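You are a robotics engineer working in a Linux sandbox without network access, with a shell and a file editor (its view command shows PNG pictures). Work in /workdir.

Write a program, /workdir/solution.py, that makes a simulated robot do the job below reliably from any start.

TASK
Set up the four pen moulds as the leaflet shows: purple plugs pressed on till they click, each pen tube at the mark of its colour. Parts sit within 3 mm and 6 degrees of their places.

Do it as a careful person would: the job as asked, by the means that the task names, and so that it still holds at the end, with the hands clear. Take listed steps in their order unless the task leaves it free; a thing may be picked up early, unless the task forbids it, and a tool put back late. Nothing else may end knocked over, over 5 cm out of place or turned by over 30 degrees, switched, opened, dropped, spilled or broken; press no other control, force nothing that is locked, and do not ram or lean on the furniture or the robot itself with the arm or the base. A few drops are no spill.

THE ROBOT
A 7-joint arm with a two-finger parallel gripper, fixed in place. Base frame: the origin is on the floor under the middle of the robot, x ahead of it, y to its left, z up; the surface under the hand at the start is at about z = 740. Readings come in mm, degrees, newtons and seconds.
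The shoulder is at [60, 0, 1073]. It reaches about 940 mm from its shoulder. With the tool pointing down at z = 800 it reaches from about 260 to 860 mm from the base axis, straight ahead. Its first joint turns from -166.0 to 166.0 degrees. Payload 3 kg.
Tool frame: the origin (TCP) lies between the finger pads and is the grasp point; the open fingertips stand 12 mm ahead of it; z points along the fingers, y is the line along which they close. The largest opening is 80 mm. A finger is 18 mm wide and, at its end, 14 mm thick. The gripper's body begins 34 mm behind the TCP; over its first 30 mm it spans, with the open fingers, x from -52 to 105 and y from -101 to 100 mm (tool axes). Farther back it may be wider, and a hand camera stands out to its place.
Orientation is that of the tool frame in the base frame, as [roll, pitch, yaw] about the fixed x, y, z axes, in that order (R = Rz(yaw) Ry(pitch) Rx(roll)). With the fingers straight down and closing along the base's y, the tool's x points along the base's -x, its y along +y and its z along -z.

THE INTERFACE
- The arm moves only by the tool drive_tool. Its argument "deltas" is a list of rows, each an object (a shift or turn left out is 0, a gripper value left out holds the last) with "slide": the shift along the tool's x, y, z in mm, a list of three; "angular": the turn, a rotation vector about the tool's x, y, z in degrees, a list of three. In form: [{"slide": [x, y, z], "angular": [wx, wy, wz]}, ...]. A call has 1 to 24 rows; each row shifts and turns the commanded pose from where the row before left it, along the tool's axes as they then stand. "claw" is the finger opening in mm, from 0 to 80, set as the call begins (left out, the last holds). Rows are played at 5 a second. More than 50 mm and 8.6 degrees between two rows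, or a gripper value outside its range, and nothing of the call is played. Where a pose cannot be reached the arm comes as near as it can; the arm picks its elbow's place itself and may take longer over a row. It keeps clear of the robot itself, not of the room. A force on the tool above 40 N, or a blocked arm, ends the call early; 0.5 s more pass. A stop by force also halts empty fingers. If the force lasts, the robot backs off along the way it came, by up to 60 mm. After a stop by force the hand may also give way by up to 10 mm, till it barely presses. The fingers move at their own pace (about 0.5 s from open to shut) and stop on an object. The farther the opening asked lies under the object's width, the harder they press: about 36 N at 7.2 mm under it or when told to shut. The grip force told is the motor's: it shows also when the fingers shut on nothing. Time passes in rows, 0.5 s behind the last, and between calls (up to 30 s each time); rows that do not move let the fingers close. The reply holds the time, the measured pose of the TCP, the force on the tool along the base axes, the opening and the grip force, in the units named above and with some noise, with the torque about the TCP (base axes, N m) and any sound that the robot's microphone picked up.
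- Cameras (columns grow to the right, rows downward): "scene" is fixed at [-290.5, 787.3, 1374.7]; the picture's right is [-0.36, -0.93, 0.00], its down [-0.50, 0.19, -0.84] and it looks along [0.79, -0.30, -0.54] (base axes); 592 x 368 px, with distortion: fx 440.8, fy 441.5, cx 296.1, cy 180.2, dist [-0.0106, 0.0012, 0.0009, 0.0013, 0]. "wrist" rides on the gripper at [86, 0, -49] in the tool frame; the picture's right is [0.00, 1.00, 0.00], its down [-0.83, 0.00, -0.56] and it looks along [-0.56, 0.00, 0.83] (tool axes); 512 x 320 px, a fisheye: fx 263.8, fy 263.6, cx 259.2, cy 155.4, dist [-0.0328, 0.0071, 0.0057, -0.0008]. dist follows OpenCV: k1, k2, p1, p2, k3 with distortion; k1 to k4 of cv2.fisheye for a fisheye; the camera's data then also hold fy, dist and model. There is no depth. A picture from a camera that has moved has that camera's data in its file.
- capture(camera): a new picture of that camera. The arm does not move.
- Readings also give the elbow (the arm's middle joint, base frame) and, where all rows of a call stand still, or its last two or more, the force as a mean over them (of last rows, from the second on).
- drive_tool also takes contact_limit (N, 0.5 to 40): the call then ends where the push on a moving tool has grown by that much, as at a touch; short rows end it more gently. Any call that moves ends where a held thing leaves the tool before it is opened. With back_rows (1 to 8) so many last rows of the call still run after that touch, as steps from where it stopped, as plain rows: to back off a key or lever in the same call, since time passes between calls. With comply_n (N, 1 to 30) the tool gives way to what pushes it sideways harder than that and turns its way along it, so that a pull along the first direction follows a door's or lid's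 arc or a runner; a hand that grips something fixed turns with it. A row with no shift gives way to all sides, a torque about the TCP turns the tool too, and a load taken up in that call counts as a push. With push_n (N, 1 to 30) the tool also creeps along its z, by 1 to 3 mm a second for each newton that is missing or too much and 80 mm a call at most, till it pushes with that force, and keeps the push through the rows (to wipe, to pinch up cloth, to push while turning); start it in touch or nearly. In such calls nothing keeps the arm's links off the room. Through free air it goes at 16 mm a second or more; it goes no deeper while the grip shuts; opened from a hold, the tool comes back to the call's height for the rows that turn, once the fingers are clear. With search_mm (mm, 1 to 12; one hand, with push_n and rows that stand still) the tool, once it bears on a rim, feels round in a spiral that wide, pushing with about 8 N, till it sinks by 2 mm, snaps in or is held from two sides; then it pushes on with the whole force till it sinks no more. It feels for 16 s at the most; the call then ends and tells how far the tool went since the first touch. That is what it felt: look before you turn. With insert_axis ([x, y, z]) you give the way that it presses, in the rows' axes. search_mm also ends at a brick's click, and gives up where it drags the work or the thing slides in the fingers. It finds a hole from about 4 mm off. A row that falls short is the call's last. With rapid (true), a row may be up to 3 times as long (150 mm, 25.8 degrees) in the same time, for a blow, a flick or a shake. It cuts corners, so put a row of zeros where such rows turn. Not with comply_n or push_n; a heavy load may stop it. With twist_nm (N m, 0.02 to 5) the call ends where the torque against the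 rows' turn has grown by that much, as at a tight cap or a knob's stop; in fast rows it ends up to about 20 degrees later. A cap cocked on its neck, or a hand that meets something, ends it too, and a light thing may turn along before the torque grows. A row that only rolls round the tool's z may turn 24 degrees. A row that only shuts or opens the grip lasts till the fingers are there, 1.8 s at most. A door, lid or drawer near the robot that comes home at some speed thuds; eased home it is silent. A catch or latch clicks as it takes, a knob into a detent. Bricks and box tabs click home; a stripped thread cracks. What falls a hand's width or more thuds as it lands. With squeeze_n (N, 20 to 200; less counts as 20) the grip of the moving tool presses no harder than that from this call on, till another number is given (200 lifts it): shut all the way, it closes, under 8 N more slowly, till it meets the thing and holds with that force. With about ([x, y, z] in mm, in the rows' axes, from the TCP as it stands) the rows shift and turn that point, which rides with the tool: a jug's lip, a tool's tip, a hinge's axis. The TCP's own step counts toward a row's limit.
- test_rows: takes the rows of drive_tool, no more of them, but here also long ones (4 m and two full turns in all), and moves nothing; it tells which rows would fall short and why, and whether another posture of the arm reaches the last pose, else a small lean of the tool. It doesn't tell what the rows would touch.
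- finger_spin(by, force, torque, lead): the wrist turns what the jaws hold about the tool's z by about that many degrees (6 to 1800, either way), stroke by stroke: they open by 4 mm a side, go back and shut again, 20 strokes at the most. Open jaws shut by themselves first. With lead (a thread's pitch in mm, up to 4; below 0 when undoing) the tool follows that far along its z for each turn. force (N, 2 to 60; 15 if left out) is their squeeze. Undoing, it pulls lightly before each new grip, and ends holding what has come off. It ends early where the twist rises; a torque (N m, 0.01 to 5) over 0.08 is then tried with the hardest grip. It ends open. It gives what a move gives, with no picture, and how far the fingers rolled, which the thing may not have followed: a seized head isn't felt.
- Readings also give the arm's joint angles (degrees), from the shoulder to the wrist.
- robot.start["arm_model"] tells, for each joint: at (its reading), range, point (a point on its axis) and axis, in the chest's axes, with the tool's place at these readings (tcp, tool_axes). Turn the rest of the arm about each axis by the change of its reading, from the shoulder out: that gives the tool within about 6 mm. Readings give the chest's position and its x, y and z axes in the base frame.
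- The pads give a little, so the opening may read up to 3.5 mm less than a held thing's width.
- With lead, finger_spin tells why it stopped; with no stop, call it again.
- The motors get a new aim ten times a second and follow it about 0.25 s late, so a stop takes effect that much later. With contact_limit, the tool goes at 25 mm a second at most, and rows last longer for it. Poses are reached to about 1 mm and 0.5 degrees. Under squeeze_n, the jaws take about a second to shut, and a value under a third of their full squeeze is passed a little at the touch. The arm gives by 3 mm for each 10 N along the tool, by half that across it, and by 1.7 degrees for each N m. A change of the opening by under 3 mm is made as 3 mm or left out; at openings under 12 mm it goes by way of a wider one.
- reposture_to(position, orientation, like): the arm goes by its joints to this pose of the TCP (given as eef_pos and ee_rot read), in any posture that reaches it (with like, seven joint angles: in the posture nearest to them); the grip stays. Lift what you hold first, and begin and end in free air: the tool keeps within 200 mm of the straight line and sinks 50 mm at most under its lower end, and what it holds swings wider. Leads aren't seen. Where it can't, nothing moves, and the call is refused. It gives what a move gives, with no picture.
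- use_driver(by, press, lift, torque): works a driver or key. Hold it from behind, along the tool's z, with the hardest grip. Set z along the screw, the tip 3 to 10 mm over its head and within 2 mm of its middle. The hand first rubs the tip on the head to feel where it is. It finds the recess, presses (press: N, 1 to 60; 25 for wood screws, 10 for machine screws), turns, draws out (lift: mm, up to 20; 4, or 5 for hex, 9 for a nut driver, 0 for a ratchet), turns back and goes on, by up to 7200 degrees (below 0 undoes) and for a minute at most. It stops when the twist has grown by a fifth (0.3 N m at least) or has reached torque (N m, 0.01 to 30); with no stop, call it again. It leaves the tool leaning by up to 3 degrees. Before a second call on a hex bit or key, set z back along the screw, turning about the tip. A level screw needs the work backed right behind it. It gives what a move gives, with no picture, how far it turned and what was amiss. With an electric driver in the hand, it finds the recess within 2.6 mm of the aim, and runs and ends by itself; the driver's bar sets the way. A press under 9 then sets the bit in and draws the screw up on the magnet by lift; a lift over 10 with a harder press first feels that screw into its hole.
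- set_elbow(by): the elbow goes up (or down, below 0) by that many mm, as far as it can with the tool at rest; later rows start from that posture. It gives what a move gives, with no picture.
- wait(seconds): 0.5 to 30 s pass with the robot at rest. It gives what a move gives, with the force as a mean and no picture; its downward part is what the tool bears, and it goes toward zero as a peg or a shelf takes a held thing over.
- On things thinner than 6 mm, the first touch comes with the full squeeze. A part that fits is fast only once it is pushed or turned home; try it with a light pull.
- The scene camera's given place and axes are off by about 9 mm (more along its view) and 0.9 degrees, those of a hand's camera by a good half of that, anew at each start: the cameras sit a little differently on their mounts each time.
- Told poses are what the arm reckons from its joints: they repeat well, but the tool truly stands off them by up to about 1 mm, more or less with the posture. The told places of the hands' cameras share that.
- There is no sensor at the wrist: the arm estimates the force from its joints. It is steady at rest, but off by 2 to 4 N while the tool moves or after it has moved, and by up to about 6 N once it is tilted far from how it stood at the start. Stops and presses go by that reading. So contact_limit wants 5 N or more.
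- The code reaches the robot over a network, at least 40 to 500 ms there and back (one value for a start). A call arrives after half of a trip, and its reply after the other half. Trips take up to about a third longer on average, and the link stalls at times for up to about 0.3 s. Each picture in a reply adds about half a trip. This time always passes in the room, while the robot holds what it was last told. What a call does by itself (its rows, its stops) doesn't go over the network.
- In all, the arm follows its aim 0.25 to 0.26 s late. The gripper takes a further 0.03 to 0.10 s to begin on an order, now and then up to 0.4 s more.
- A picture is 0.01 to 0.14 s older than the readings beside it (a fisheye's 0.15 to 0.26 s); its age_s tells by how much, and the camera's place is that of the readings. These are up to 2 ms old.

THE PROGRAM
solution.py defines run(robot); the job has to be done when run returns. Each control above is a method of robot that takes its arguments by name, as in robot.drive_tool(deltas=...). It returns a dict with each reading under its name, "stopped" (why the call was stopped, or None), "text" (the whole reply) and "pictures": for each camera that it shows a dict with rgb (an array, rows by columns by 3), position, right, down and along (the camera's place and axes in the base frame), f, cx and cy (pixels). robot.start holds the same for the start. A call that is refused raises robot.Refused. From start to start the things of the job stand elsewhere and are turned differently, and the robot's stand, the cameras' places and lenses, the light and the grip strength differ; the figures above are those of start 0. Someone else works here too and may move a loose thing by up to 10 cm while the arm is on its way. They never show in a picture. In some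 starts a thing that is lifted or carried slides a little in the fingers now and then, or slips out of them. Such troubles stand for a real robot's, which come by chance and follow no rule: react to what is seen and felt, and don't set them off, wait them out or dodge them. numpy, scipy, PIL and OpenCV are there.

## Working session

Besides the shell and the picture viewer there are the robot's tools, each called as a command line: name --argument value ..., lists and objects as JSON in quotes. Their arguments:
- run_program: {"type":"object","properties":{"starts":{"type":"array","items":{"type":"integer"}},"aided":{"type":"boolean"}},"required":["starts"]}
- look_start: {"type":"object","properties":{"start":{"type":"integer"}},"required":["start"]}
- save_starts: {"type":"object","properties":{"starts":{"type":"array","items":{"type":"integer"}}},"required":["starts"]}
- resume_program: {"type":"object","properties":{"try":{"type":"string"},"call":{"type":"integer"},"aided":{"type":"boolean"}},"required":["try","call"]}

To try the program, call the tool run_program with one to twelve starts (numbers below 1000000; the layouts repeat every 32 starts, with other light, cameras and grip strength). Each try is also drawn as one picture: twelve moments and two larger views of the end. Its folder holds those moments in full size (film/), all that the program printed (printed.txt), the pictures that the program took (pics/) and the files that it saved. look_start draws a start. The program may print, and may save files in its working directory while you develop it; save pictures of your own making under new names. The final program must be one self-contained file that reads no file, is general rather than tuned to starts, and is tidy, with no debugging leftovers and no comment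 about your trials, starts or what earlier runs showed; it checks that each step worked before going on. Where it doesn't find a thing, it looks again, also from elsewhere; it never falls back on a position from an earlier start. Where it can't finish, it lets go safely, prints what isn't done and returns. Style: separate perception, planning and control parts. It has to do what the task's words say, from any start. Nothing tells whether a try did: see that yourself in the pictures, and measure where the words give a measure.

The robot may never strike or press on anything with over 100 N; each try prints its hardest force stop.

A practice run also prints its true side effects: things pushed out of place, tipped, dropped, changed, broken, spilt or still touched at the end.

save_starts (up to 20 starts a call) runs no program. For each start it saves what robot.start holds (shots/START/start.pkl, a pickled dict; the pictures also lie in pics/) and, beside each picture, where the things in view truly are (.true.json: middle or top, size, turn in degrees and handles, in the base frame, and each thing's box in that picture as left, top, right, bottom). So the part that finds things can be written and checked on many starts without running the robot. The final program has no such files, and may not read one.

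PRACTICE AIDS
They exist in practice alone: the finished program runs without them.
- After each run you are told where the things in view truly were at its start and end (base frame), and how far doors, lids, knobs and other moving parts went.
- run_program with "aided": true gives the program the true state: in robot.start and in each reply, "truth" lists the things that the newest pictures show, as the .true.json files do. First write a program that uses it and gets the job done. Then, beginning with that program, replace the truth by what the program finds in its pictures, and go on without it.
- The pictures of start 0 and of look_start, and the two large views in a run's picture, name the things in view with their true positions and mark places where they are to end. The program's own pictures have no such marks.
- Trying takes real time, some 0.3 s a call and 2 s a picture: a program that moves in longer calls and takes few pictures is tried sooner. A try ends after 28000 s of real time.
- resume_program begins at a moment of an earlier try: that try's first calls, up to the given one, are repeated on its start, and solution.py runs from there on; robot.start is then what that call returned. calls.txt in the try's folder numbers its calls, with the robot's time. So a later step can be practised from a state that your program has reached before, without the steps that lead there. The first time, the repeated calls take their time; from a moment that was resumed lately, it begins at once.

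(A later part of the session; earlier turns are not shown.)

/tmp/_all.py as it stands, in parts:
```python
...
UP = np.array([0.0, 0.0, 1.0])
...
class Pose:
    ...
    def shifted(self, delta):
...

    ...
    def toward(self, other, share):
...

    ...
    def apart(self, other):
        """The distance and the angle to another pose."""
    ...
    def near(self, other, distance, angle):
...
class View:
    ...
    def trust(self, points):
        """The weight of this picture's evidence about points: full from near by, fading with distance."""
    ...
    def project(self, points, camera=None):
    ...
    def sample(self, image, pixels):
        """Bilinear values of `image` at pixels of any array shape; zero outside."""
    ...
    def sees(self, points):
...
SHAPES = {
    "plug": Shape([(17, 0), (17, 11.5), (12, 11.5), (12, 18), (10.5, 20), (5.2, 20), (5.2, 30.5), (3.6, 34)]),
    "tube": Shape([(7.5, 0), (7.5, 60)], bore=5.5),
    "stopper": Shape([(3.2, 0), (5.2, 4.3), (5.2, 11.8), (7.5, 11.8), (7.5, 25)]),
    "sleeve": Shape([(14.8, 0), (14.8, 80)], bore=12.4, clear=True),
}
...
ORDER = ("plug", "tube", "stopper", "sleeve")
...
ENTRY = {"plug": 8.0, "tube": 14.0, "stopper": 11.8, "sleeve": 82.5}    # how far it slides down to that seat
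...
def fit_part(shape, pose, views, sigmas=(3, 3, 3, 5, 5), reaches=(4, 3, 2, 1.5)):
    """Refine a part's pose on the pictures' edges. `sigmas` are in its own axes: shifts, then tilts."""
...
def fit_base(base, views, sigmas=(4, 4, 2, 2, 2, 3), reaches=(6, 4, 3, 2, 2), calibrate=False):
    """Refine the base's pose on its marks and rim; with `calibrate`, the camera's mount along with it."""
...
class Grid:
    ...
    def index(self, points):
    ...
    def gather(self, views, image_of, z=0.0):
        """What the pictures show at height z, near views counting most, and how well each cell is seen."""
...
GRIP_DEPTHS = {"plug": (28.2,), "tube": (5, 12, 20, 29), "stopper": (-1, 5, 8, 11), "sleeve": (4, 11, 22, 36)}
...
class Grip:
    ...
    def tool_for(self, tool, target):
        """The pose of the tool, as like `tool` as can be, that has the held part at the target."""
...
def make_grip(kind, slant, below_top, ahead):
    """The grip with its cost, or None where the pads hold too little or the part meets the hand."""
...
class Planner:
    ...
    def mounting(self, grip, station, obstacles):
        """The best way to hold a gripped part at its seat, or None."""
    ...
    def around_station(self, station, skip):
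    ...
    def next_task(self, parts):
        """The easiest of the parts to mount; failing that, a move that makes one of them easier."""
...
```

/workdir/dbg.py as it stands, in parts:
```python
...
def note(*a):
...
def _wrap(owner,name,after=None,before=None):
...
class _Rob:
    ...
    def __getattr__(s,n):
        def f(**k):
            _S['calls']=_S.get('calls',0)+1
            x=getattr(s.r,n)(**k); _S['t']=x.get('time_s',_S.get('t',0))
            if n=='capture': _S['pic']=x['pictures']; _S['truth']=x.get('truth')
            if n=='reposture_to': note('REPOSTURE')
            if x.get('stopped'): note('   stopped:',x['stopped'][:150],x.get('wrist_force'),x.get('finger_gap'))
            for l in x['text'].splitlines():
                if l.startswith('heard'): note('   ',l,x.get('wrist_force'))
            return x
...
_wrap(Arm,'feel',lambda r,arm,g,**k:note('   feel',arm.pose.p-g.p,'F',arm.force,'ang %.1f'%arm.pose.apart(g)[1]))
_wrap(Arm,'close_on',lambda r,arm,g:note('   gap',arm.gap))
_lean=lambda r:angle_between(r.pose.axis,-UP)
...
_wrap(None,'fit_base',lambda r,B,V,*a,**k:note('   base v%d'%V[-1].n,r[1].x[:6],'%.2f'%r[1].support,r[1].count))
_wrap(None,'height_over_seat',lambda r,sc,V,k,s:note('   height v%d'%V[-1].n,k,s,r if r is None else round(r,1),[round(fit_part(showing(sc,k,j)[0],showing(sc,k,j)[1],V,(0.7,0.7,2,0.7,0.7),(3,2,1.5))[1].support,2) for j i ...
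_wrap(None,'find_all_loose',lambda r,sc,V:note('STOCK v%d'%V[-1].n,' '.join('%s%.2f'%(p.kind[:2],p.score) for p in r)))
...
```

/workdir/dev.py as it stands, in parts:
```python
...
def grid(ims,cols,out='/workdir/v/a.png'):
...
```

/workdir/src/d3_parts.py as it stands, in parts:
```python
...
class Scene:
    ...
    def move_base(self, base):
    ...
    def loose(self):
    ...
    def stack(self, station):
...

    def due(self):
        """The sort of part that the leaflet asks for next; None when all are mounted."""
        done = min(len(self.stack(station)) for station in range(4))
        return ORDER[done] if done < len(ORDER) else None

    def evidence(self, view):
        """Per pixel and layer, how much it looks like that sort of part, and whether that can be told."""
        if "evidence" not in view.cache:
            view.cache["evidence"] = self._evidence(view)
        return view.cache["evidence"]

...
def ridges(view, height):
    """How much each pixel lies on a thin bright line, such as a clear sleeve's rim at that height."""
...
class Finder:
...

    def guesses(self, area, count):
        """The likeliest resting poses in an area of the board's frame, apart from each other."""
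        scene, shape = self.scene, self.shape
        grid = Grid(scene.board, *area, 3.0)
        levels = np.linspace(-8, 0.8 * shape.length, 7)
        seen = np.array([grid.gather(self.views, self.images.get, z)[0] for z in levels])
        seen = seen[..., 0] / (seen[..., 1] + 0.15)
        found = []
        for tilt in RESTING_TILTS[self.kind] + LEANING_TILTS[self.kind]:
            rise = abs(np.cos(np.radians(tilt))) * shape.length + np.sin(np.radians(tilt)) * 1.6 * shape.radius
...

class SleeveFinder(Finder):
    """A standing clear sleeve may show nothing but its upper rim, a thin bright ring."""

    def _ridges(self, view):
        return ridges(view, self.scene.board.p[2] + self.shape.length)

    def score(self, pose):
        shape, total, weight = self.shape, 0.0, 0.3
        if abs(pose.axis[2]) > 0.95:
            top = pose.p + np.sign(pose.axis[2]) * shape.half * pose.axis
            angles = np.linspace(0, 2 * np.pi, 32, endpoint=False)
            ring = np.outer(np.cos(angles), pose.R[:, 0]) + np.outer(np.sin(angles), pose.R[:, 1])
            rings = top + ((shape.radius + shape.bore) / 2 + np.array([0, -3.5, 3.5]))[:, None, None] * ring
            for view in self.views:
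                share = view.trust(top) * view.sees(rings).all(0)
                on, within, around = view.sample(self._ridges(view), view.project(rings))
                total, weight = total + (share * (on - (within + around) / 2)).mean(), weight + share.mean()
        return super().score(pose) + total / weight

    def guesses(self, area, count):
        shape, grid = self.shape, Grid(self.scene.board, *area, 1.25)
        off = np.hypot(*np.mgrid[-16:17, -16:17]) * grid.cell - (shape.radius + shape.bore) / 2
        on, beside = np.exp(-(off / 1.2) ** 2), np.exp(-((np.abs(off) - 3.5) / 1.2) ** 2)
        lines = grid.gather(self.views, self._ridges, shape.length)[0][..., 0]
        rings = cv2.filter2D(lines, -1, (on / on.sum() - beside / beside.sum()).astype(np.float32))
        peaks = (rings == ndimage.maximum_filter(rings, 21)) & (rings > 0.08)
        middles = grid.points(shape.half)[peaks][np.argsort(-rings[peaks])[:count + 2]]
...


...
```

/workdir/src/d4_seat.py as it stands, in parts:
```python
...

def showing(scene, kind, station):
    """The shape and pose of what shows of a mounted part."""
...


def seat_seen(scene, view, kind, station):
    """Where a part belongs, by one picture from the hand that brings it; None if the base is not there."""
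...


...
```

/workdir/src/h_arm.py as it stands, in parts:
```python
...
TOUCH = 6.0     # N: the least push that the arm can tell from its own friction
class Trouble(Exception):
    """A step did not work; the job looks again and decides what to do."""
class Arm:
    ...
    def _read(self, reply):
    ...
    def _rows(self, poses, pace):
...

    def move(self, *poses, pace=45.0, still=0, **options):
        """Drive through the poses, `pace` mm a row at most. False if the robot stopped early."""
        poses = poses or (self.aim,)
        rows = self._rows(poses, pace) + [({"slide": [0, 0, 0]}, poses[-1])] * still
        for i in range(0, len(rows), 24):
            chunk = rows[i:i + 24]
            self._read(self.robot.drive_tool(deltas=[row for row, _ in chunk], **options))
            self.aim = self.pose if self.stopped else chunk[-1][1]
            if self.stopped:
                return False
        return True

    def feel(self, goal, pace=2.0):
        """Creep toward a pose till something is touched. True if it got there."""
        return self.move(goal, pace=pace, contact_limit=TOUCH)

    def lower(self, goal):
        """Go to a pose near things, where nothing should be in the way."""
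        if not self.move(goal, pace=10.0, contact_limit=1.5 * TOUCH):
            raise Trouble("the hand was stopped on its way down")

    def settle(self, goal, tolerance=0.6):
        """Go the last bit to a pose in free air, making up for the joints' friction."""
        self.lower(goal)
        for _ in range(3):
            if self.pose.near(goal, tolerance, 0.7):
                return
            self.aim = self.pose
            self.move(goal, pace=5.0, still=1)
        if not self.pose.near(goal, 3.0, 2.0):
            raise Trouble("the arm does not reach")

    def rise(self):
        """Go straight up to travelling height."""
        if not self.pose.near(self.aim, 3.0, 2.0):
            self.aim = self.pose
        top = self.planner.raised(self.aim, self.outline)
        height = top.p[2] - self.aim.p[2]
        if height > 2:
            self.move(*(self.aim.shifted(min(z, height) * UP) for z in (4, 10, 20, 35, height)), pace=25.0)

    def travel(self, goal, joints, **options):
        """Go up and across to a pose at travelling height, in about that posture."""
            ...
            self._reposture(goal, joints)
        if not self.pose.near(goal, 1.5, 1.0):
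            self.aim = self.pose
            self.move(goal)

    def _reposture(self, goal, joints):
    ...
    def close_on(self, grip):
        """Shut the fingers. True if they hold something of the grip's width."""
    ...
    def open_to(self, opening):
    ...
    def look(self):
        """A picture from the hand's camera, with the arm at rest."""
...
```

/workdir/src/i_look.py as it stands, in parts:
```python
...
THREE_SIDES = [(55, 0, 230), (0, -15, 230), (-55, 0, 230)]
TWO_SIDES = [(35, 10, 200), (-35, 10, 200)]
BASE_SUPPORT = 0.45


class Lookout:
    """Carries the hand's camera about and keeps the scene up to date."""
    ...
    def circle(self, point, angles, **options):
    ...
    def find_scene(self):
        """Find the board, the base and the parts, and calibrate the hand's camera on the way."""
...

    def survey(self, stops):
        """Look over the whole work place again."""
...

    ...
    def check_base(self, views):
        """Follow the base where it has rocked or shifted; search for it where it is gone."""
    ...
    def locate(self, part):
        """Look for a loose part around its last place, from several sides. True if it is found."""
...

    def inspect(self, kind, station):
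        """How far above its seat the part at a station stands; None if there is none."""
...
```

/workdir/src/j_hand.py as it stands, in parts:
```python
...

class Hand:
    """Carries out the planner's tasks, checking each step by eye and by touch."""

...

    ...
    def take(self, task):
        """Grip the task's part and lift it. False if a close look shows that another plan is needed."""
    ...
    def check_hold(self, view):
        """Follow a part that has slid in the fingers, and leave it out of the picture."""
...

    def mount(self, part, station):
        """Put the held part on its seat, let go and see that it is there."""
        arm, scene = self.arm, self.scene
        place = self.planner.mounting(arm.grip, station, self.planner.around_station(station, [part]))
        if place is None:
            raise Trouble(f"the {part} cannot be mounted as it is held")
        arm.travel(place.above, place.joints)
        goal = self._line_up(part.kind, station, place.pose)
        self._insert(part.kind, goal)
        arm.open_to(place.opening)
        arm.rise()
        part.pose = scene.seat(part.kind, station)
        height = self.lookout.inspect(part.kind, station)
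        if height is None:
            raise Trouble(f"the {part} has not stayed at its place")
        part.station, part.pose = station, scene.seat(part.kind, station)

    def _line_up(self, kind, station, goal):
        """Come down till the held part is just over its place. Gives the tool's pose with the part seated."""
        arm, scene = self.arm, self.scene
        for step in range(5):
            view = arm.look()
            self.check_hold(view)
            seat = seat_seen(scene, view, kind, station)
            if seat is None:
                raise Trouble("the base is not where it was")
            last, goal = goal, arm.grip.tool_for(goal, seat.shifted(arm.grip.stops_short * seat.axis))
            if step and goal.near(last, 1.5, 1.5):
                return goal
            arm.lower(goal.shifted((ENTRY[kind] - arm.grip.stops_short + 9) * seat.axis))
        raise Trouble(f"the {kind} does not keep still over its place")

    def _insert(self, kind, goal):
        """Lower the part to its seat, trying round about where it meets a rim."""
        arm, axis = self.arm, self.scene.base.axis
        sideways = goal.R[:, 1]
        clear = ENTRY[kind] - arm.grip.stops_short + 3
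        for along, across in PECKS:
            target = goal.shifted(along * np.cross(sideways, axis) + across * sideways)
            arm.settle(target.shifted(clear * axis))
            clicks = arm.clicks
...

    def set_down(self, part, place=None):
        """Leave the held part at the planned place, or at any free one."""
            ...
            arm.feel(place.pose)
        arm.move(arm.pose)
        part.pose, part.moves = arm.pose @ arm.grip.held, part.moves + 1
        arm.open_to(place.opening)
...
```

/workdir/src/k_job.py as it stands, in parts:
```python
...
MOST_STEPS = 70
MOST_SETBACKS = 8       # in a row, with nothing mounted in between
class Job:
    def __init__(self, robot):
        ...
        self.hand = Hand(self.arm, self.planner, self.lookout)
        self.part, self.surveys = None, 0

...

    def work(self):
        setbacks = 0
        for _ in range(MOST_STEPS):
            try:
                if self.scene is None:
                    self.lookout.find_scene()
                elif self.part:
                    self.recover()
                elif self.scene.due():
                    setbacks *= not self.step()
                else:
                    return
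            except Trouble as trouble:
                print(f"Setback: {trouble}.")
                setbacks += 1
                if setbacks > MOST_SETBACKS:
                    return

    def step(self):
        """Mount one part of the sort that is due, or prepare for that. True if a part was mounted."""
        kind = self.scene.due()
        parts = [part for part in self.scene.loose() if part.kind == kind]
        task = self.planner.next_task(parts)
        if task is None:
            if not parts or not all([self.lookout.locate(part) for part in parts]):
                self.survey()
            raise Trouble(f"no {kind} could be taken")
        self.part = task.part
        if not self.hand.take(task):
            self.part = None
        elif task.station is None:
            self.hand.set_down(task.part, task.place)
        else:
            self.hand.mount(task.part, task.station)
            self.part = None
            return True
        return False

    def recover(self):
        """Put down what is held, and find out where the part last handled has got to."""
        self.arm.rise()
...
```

```bash
cd /workdir && python3 - <<'E'
def sub(f,a,b):
    s=open(f).read(); assert s.count(a)==1,(f,a,s.count(a)); open(f,'w').write(s.replace(a,b))
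def between(f,a,b,new):
    s=open(f).read(); i=s.index(a); j=s.index(b,i) if b else len(s); open(f,'w').write(s[:i]+new+s[j:])
between('src/h_arm.py','    def move(self','    def rise(self','''    def move(self, *poses, pace=45.0, still=0, **options):
        """Drive through the poses, `pace` mm a row at most. False if the robot stopped early."""
        poses = poses or (self.aim,)
        rows = self._rows(poses, pace) + [({"slide": [0, 0, 0]}, poses[-1])] * still
        for i in range(0, len(rows), 24):
            deltas, stops = zip(*rows[i:i + 24])
            self._read(self.robot.drive_tool(deltas=list(deltas), **options))
            if self.stopped:
                self.aim = self._stopping_place((self.aim,) + stops)
                return False
            self.aim = stops[-1]
        return True

    def _stopping_place(self, stops):
        """After a stop the robot aims at the place on its way that the tool has got to."""
        places = []
        for a, b in zip(stops, stops[1:]):
            way = b.p - a.p
            places.append(a.toward(b, np.clip((self.pose.p - a.p) @ way / (way @ way + 1e-9), -10, 1)))
        place = min(places, key=lambda place: sum(place.apart(self.pose)))
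        return place if place.near(self.pose, 3.0, 2.0) else self.pose

    def feel(self, goal, pace=2.0):
        """Creep toward a pose till something is touched. True if it got there."""
        return self.move(goal, pace=pace, contact_limit=TOUCH)

    def lower(self, goal):
        """Go to a pose near things, where nothing should be in the way."""
        if not self.move(goal, pace=10.0, contact_limit=1.5 * TOUCH):
            raise Trouble("the hand was stopped on its way down")

    def settle(self, goal):
        """Like `lower`, but making up for what the arm falls short by."""
        self.lower(goal)
        for _ in range(2):
            if not self.pose.near(goal, 1.0, 0.9):
                self.aim = self.aim.toward(self.pose, 0.7)
                self.move(goal, pace=5.0, still=1)
        if not self.pose.near(goal, 3.0, 2.0):
            raise Trouble("the arm does not reach")

    def push(self, axis, depth, most, idle):
        """Push against `axis` in small steps, giving way sideways, till the tool is `depth` lower, the force
        has grown from `idle` by `most`, or something clicks."""
        end, clicks = self.pose.p @ axis - depth, self.clicks
        for _ in range(int(depth / 2 + most / 4) + 2):
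            force = self.force - idle
            if self.clicks > clicks or force @ axis > most or self.pose.p @ axis < end:
                break
            side = force - (force @ axis) * axis
            give = 0.12 * side * (np.linalg.norm(side) > 4)
            if not self.move(self.aim.shifted(give - 2 * axis), still=2):
                break

    def ease_off(self, axis):
        """Stop pushing, without moving the tool."""
        ahead = (self.pose.p - self.aim.p) @ axis
        if ahead > 1.5:
            self.move(self.aim.shifted(ahead * axis), pace=5.0)

''')
sub('src/h_arm.py','''        if not self.pose.near(goal, 1.5, 1.0):
            self.aim = self.pose
            self.move(goal)
''','''        self.aim = self.aim.toward(self.pose, 0.25 if self.pose.near(goal, 1.5, 1.0) else 1.0)
''')
between('src/j_hand.py','PECKS =','class Hand','''# Where to try a part that meets a rim: along the hand's line of sight, where the eye is least sure, and across.
PECKS = [(0, 0), (-2, 0), (2, 0), (0, 2), (0, -2), (-4, 0), (4, 0), (-3, 3), (3, -3), (3, 3), (-3, -3)]
PUSH = {"plug": 30.0, "tube": 11.0, "stopper": 11.0, "sleeve": 11.0}    # N
ENGAGED = 4.5       # a part this near its seat is past all rims
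ROCKING = 16.0      # how far a base that overhangs the board may give


''')
between('src/j_hand.py','    def mount(self','    def set_down(self','''    def mount(self, part, station):
        """Put the held part on its seat and let go."""
        arm = self.arm
        place = self._go_above(part, station, arm.grip)
        self._insert(part.kind, self._line_up(part.kind, station, place.pose))
        part.station, part.pose = station, self.scene.seat(part.kind, station)
        arm.open_to(place.opening)
        arm.rise()

    def reseat(self, part, height):
        """Take hold of a part that stands too high on its mould, and put it on again."""
        arm, grip = self.arm, make_grip(part.kind, 0, GRIP_DEPTHS[part.kind][1], 0.0)
        place = self._go_above(part, part.station, grip)
        arm.open_to(place.opening)
        arm.lower(place.pose.shifted(height * self.scene.base.axis))
        station, part.station = part.station, None
        if arm.close_on(grip):
            self._insert(part.kind, place.pose)
        part.station = station
        arm.open_to(place.opening)
        arm.rise()

    def _go_above(self, part, station, grip):
        place = self.planner.mounting(grip, station, self.planner.around_station(station, [part]))
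        if place is None:
            raise Trouble(f"the {part} cannot be mounted as it is held")
        self.arm.travel(place.above, place.joints)
        return place

    def _line_up(self, kind, station, goal):
        """Come down till the held part is just over its place. Gives the tool's pose with the part seated."""
        arm, scene = self.arm, self.scene
        for step in range(5):
            view = arm.look()
            self.check_hold(view)
            if not follow_base(scene, view):
                raise Trouble("the base is not where it was")
            seat = scene.seat(kind, station)
            last, goal = goal, arm.grip.tool_for(goal, seat.shifted(arm.grip.stops_short * seat.axis))
            if step and goal.near(last, 1.5, 1.5):
                return goal
            arm.lower(goal.shifted((ENTRY[kind] - arm.grip.stops_short + 10) * seat.axis))
        raise Trouble(f"the {kind} does not keep still over its place")

    def _insert(self, kind, goal):
        """Lower the part to its seat, trying round about where it meets a rim. A plug has to click."""
        arm, axis, sideways = self.arm, self.scene.base.axis, goal.R[:, 1]
        short = arm.grip.stops_short
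        clear = ENTRY[kind] - short + 3.5
        for along, across in PECKS:
            target = goal.shifted(along * np.cross(sideways, axis) + across * sideways)
            arm.settle(target.shifted(clear * axis))
            clicks, idle = arm.clicks, arm.force
            arm.feel(target.shifted(-0.5 * axis))
            left = (arm.pose.p - goal.p) @ axis
            if kind == "plug":
                arm.push(axis, left + ROCKING, PUSH[kind], idle)
            elif left > 2.5:
                arm.push(axis, left - 1.5, PUSH[kind], idle)
            left = (arm.pose.p - goal.p) @ axis
            arm.ease_off(axis)
            if arm.clicks > clicks if kind == "plug" else left < max(ENGAGED - short, 2.0):
                return
            clear = clear if kind == "plug" else min(clear, left + 4)
            arm.move(target.shifted(clear * axis), pace=5.0)
        raise Trouble(f"the {kind} does not go on")

''')
sub('src/j_hand.py','''        arm.move(arm.pose)
''','''        arm.ease_off(UP)
''')
between('src/d4_seat.py','def seat_seen',None,'''def follow_base(scene, view):
    """Correct the base's place on the board by one picture. False if the picture does not show it there."""
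    base, fit = fit_base(scene.base, [view], (1, 1, 0, 0, 0, 0.3), (5, 3, 2))
    if fit.count >= 30 and fit.support > BASE_SUPPORT:
        scene.move_base(base)
    return fit.count < 30 or fit.support > 0.3


def height_over_seat(scene, views, kind, station):
    """How far above its seat the part at a station stands; None if the pictures show none."""
    shape, seat = showing(scene, kind, station)
    found = []
    for height in (0, 4, 8):
        pose, fit = fit_part(shape, seat.shifted(height * seat.axis), views, (0.5, 0.5, 1, 0.5, 0.5), (3, 2, 1.5))
        score = fit.support + (rim_score(scene, views, pose) if shape.clear else 0)
        if fit.count > 30 and score > 0.65 and (pose.p - seat.p) @ seat.axis > -2.5:
            found.append((score - 0.01 * height, (pose.p - seat.p) @ seat.axis))
    return max(found)[1] if found else None
''')
sub('src/d4_seat.py','def showing(','''BASE_SUPPORT = 0.45


def showing(''')
sub('src/i_look.py','BASE_SUPPORT = 0.45\n','')
between('src/d3_parts.py','class SleeveFinder','    def guesses(self, area, count):\n        shape, grid','''def rim_score(scene, views, pose):
    """How clearly a standing sleeve's upper rim shows, as a thin bright ring."""
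    shape, total, weight = SHAPES["sleeve"], 0.0, 0.3
    top = pose.p + np.sign(pose.axis[2]) * shape.half * pose.axis
    angles = np.linspace(0, 2 * np.pi, 32, endpoint=False)
    ring = np.outer(np.cos(angles), pose.R[:, 0]) + np.outer(np.sin(angles), pose.R[:, 1])
    rings = top + ((shape.radius + shape.bore) / 2 + np.array([0, -3.5, 3.5]))[:, None, None] * ring
    for view in views:
        share = view.trust(top) * view.sees(rings).all(0)
        on, within, around = view.sample(ridges(view, scene.board.p[2] + shape.length), view.project(rings))
        total, weight = total + (share * (on - (within + around) / 2)).mean(), weight + share.mean()
    return total / weight


class SleeveFinder(Finder):
    """A standing clear sleeve may show nothing but its upper rim."""

    def score(self, pose):
        return super().score(pose) + (rim_score(self.scene, self.views, pose) if abs(pose.axis[2]) > 0.95 else 0)

''')
sub('src/d3_parts.py','''        lines = grid.gather(self.views, self._ridges, shape.length)[0][..., 0]''','''        top = self.scene.board.p[2] + shape.length
        lines = grid.gather(self.views, lambda view: ridges(view, top), shape.length)[0][..., 0]''')
between('src/i_look.py','    def inspect(self',None,'''    def inspect(self, part):
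        """How far above its seat a mounted part stands; None if it is not there."""
        height = height_over_seat(self.scene, [self.arm.look()], part.kind, part.station)
        for angles in (TWO_SIDES, THREE_SIDES):
            if height is not None and height < SEATED:
                break
            views = self.circle(part.pose.p, angles)
            self.check_base(views)
            height = height_over_seat(self.scene, views, part.kind, part.station)
        return height

    def doubtful(self, parts):
        """Those of the mounted parts that a look round the base does not show on their seats."""
        views = self.circle(self.scene.base.p + 40 * UP, THREE_SIDES, claw=80)
        self.check_base(views)
        heights = [height_over_seat(self.scene, views, part.kind, part.station) for part in parts]
        return [part for part, height in zip(parts, heights) if height is None or height > SEATED]
''')
sub('src/d4_seat.py','BASE_SUPPORT = 0.45\n','BASE_SUPPORT = 0.45\nSEATED = 2.0        # how far above its seat a part may be seen\n')
between('src/k_job.py','    def work(self','    def survey(self','''    def work(self):
        setbacks = 0
        for _ in range(MOST_STEPS):
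            try:
                if self.scene is None:
                    self.lookout.find_scene()
                elif self.part:
                    self.recover()
                elif self.reviewed < self.scene.layers():
                    self.review()
                elif self.reviewed == len(ORDER):
                    return
                elif self.step(ORDER[self.reviewed]):
                    setbacks = 0
            except Trouble as trouble:
                print(f"Setback: {trouble}.")
                setbacks += 1
                if setbacks > MOST_SETBACKS:
                    return

    def step(self, kind):
        """Mount one part of a sort, or prepare for that. True if a part was mounted."""
        parts = [part for part in self.scene.loose() if part.kind == kind]
        task = self.planner.next_task(parts)
        if task is None:
            if not parts or not all([self.lookout.locate(part) for part in parts]):
                self.survey()
            raise Trouble(f"no {kind} could be taken")
        self.part = task.part
        if not self.hand.take(task):
            self.part = None
        elif task.station is None:
            self.hand.set_down(task.part, task.place)
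        else:
            self.hand.mount(task.part, task.station)
            self.confirm(task.part)
        return task.part.station is not None

    def confirm(self, part):
        """See that a mounted part is on its seat, and put it right if it stands high."""
        self.part = part
        height = self.lookout.inspect(part)
        if height is not None and height > SEATED and part.kind != "plug":
            self.hand.reseat(part, height)
            height = self.lookout.inspect(part)
        if height is None:
            part.station = None
            raise Trouble(f"the {part} has not stayed at its place")
        self.part = None

    def review(self):
        """Check a whole step of the leaflet before the next one is begun."""
        for part in self.lookout.doubtful([part for part in self.scene.parts if part.kind == ORDER[self.reviewed]
                                           and part.station is not None]):
            self.confirm(part)
        self.reviewed += 1

    def recover(self):
        """Put down what is held, and find out where the base and the part last handled have got to."""
        self.arm.rise()
        if self.arm.grip:
            self.hand.set_down(self.part)
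        part, self.part = self.part, None
        if part.station is None and not self.lookout.locate(part):
            self.survey()

''')
sub('src/k_job.py','self.part, self.surveys = None, 0','self.part, self.reviewed, self.surveys = None, 0, 0')
between('src/d3_parts.py','    def due(self','    def evidence(self','''    def layers(self):
        """How many of the leaflet's steps are done at all four stations."""
        return min(len(self.stack(station)) for station in range(4))

''')
sub('src/j_hand.py','''            if not follow_base(scene, view):
                raise Trouble("the base is not where it was")
''','''            if not follow_base(scene, view):
                return None
''')
sub('src/j_hand.py','''        place = self._go_above(part, station, arm.grip)
        self._insert(part.kind, self._line_up(part.kind, station, place.pose))
''','''        for _ in range(3):
            place = self._go_above(part, station, arm.grip)
            goal = self._line_up(part.kind, station, place.pose)
            if goal:
                break
            self.lookout.check_base(self.lookout.circle(self.scene.base.p, THREE_SIDES))
        else:
            raise Trouble("the base is not where it was")
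        self._insert(part.kind, goal)
''')
sub('src/j_hand.py','''Gives the tool's pose with the part seated."""''','''Gives the tool's pose with the part seated,
        or None if the base is not where it was."""''')
s=open('dbg.py').read()
s=s.replace("r if r is None else round(r,1),[round(fit_part(showing(sc,k,j)[0],showing(sc,k,j)[1],V,(0.7,0.7,2,0.7,0.7),(3,2,1.5))[1].support,2) for j in range(4)]))","r if r is None else round(r,1),len(V)))")
s=s.replace("_wrap(Arm,'close_on'","_wrap(Arm,'push',lambda r,arm,ax,d,m,idle:note('   push went %.1f'%((_S['p0']-arm.pose.p)@ax),'side',(arm.pose.p-_S['p0'])[:2],'F',arm.force-idle),lambda arm,*a:_S.update(p0=arm.pose.p))\n_wrap(Arm,'close_on'")
s=s.replace("if x.get('stopped'): note","if x.get('stopped') and 'as much as was asked' not in x['stopped']: note").replace("[:150]","[:250]").replace("if d>20","if d>35")
open('dbg.py','w').write(s)
E
python3 build.py dbg.py
```

```text
(no output)
```

run_program --starts '[8,19,30]' --aided true

```text
start 8: the program ran to its end; ended at 1043 s after 585 calls; force stops 0; side effects: none; picture: runs/013_start8/film.png
truly, at the start (base frame, mm): pen mould base middle [370.0, 522.0, 767.0], turned -45.0 degrees; pen tube middle [158.0, 844.0, 782.0], turned -45.0 degrees; top stopper middle [330.0, 385.0, 747.0], turned 134.0 degrees; clear sleeve middle [458.0, 259.0, 755.0], turned -45.0 degrees; pen tube middle [132.0, 786.0, 782.0], turned -71.0 degrees; top stopper middle [542.0, 264.0, 764.0], turned -171.0 degrees; clear sleeve middle [606.0, 275.0, 792.0], turned 171.0 degrees; pen tube middle [219.0, 816.0, 782.0], turned -79.0 degrees; top stopper middle [584.0, 519.0, 752.0], turned -81.0 degrees; clear sleeve middle [754.0, 390.0, 755.0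], turned 131.0 degrees; pen tube middle [81.0, 663.0, 748.0], turned -46.0 degrees; top stopper middle [679.0, 206.0, 747.0], turned 50.0 degrees; clear sleeve middle [557.0, 151.0, 754.0], turned 138.0 degrees; foot plug middle [205.0, 706.0, 769.0], turned 45.0 degrees; foot plug middle [209.0, 634.0, 769.0], turned -45.0 degrees; foot plug middle [250.0, 752.0, 769.0], turned 45.0 degrees
truly, at the end (base frame, mm): pen mould base middle [370.0, 522.0, 767.0], turned -45.0 degrees; pen tube middle [310.0, 594.0, 824.0], turned -30.0 degrees; top stopper middle [441.0, 462.0, 856.0], turned -143.0 degrees; clear sleeve middle [441.0, 462.0, 825.0], turned 26.0 degrees; pen tube middle [353.0, 550.0, 824.0], turned -26.0 degrees; top stopper middle [309.0, 594.0, 856.0], turned 144.0 degrees; clear sleeve middle [310.0, 594.0, 825.0], turned -128.0 degrees; pen tube middle [398.0, 507.0, 824.0], turned -47.0 degrees; top stopper middle [353.0, 550.0, 856.0], turned -35.0 degrees; clear sleeve middle [398.0, 507.0, 825.0], turned 26.0 degrees; pen tube middle [441.0, 462.0, 824.0], turned 120.0 degrees; top stopper middle [398.0, 506.0, 856.0], turned -171.0 degrees; clear sleeve middle [354.0, 549.0, 825.0], turned 135.0 degrees; foot plug middle [354.0, 550.0, 791.0], turned 60.0 degrees; foot plug middle [310.0, 594.0, 791.0], turned 15.0 degrees; foot plug middle [441.0, 462.0, 791.0], turned 58.0 degrees
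All four moulds are set up.
real 447s cpu 43s sim 1042s calls 585 pics 137

start 19: the program ran to its end; ended at 582 s after 330 calls; force stops 0; side effects: none; picture: runs/013_start19/film.png
truly, at the start (base frame, mm): pen mould base middle [520.0, 297.0, 767.0], turned -27.0 degrees; pen tube middle [327.0, 678.0, 782.0], turned -45.0 degrees; top stopper middle [852.0, 44.0, 747.0], turned -131.0 degrees; clear sleeve middle [889.0, 32.0, 755.0], turned 37.0 degrees; pen tube middle [249.0, 561.0, 782.0], turned -104.0 degrees; top stopper middle [617.0, 144.0, 747.0], turned 138.0 degrees; clear sleeve middle [758.0, 119.0, 792.0], turned -158.0 degrees; pen tube middle [343.0, 632.0, 782.0], turned 99.0 degrees; top stopper middle [694.0, 428.0, 752.0], turned 70.0 degrees; clear sleeve middle [840.0, 223.0, 792.0], turned -139.0 degrees; pen tube middle [316.0, 516.0, 782.0], turned -65.0 degrees; top stopper middle [789.0, 277.0, 764.0], turned 170.0 degrees; clear sleeve middle [831.0, 128.0, 792.0], turned -161.0 degrees; foot plug middle [306.0, 427.0, 752.0], turned -90.0 degrees; foot plug middle [397.0, 432.0, 769.0], turned -149.0 degrees; foot plug middle [405.0, 565.0, 769.0], turned 102.0 degrees
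truly, at the end (base frame, mm): pen mould base middle [520.0, 297.0, 767.0], turned -27.0 degrees; pen tube middle [327.0, 678.0, 782.0], turned -45.0 degrees; top stopper middle [852.0, 44.0, 747.0], turned -131.0 degrees; clear sleeve middle [889.0, 32.0, 755.0], turned 37.0 degrees; pen tube middle [249.0, 561.0, 782.0], turned -104.0 degrees; top stopper middle [617.0, 144.0, 747.0], turned 138.0 degrees; clear sleeve middle [758.0, 119.0, 792.0], turned -158.0 degrees; pen tube middle [344.0, 632.0, 782.0], turned 99.0 degrees; top stopper middle [694.0, 428.0, 752.0], turned 70.0 degrees; clear sleeve middle [841.0, 223.0, 792.0], turned -139.0 degrees; pen tube middle [316.0, 516.0, 782.0], turned -65.0 degrees; top stopper middle [790.0, 277.0, 764.0], turned 170.0 degrees; clear sleeve middle [831.0, 128.0, 792.0], turned -161.0 degrees; foot plug middle [304.0, 428.0, 752.0], turned -79.0 degrees; foot plug middle [441.0, 346.0, 791.0], turned 138.0 degrees; foot plug middle [496.0, 318.0, 791.0], turned 31.0 degrees
Setback: the fingers have missed the plug.
Setback: the fingers have missed the plug.
Setback: the fingers have missed the plug.
Setback: the fingers have missed the plug.
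Setback: the fingers have missed the plug.
Setback: the fingers have missed the plug.
Setback: the fingers have missed the plug.
Setback: the fingers have missed the plug.
Setback: the fingers have missed the plug.
Not done: blue mould: plug; red mould: tube; yellow mould: tube; green mould: tube; blue mould: tube; red mould: stopper; yellow mould: stopper; green mould: stopper; blue mould: stopper; red mould: sleeve; yellow mould: sleeve; green mould: sleeve; blue mould: sleeve
real 234s cpu 39s sim 581s calls 330 pics 79

start 30: the program ran to its end; ended at 1499 s after 783 calls; force stops 0; side effects: none; picture: runs/013_start30/film.png
truly, at the start (base frame, mm): pen mould base middle [470.0, 314.0, 765.0], turned 24.0 degrees; pen tube middle [342.0, 612.0, 782.0], turned 64.0 degrees; top stopper middle [742.0, 50.0, 764.0], turned 93.0 degrees; clear sleeve middle [759.0, 162.0, 792.0], turned -114.0 degrees; pen tube middle [286.0, 571.0, 782.0], turned -2.0 degrees; top stopper middle [670.0, 304.0, 764.0], turned -141.0 degrees; clear sleeve middle [617.0, 235.0, 792.0], turned 151.0 degrees; pen tube middle [380.0, 621.0, 782.0], turned -45.0 degrees; top stopper middle [656.0, 363.0, 764.0], turned 93.0 degrees; clear sleeve middle [804.0, 33.0, 792.0], turned -7.0 degrees; pen tube middle [255.0, 489.0, 748.0], turned -44.0 degrees; top stopper middle [677.0, 38.0, 747.0], turned 134.0 degrees; clear sleeve middle [873.0, 83.0, 792.0], turned -10.0 degrees; foot plug middle [381.0, 530.0, 769.0], turned 45.0 degrees; foot plug middle [354.0, 438.0, 769.0], turned -6.0 degrees; foot plug middle [427.0, 575.0, 769.0], turned 45.0 degrees
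truly, at the end (base frame, mm): pen mould base middle [470.0, 314.0, 765.0], turned 24.0 degrees; pen tube middle [379.0, 281.0, 815.0], turned 26.0 degrees; top stopper middle [742.0, 50.0, 764.0], turned 93.0 degrees; clear sleeve middle [759.0, 162.0, 792.0], turned -114.0 degrees; pen tube middle [435.0, 305.0, 820.0], turned -23.0 degrees; top stopper middle [671.0, 304.0, 764.0], turned -141.0 degrees; clear sleeve middle [617.0, 235.0, 792.0], turned 151.0 degrees; pen tube middle [492.0, 330.0, 824.0], turned -66.0 degrees; top stopper middle [656.0, 363.0, 764.0], turned 93.0 degrees; clear sleeve middle [804.0, 33.0, 792.0], turned -7.0 degrees; pen tube middle [548.0, 355.0, 829.0], turned -37.0 degrees; top stopper middle [677.0, 38.0, 747.0], turned 134.0 degrees; clear sleeve middle [873.0, 83.0, 792.0], turned -10.0 degrees; foot plug middle [437.0, 307.0, 787.0], turned -36.0 degrees; foot plug middle [380.0, 282.0, 782.0], turned -32.0 degrees; foot plug middle [493.0, 332.0, 791.0], turned -36.0 degrees
Setback: the red tube has not stayed at its place.
Setback: no tube could be taken.
Setback: no tube could be taken.
Setback: no tube could be taken.
Setback: no tube could be taken.
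Setback: no tube could be taken.
Setback: no tube could be taken.
Setback: no tube could be taken.
Setback: no tube could be taken.
Setback: no tube could be taken.
Not done: red mould: tube; red mould: stopper; yellow mould: stopper; green mould: stopper; blue mould: stopper; red mould: sleeve; yellow mould: sleeve; green mould: sleeve; blue mould: sleeve
real 594s cpu 121s sim 1498s calls 783 pics 231
```

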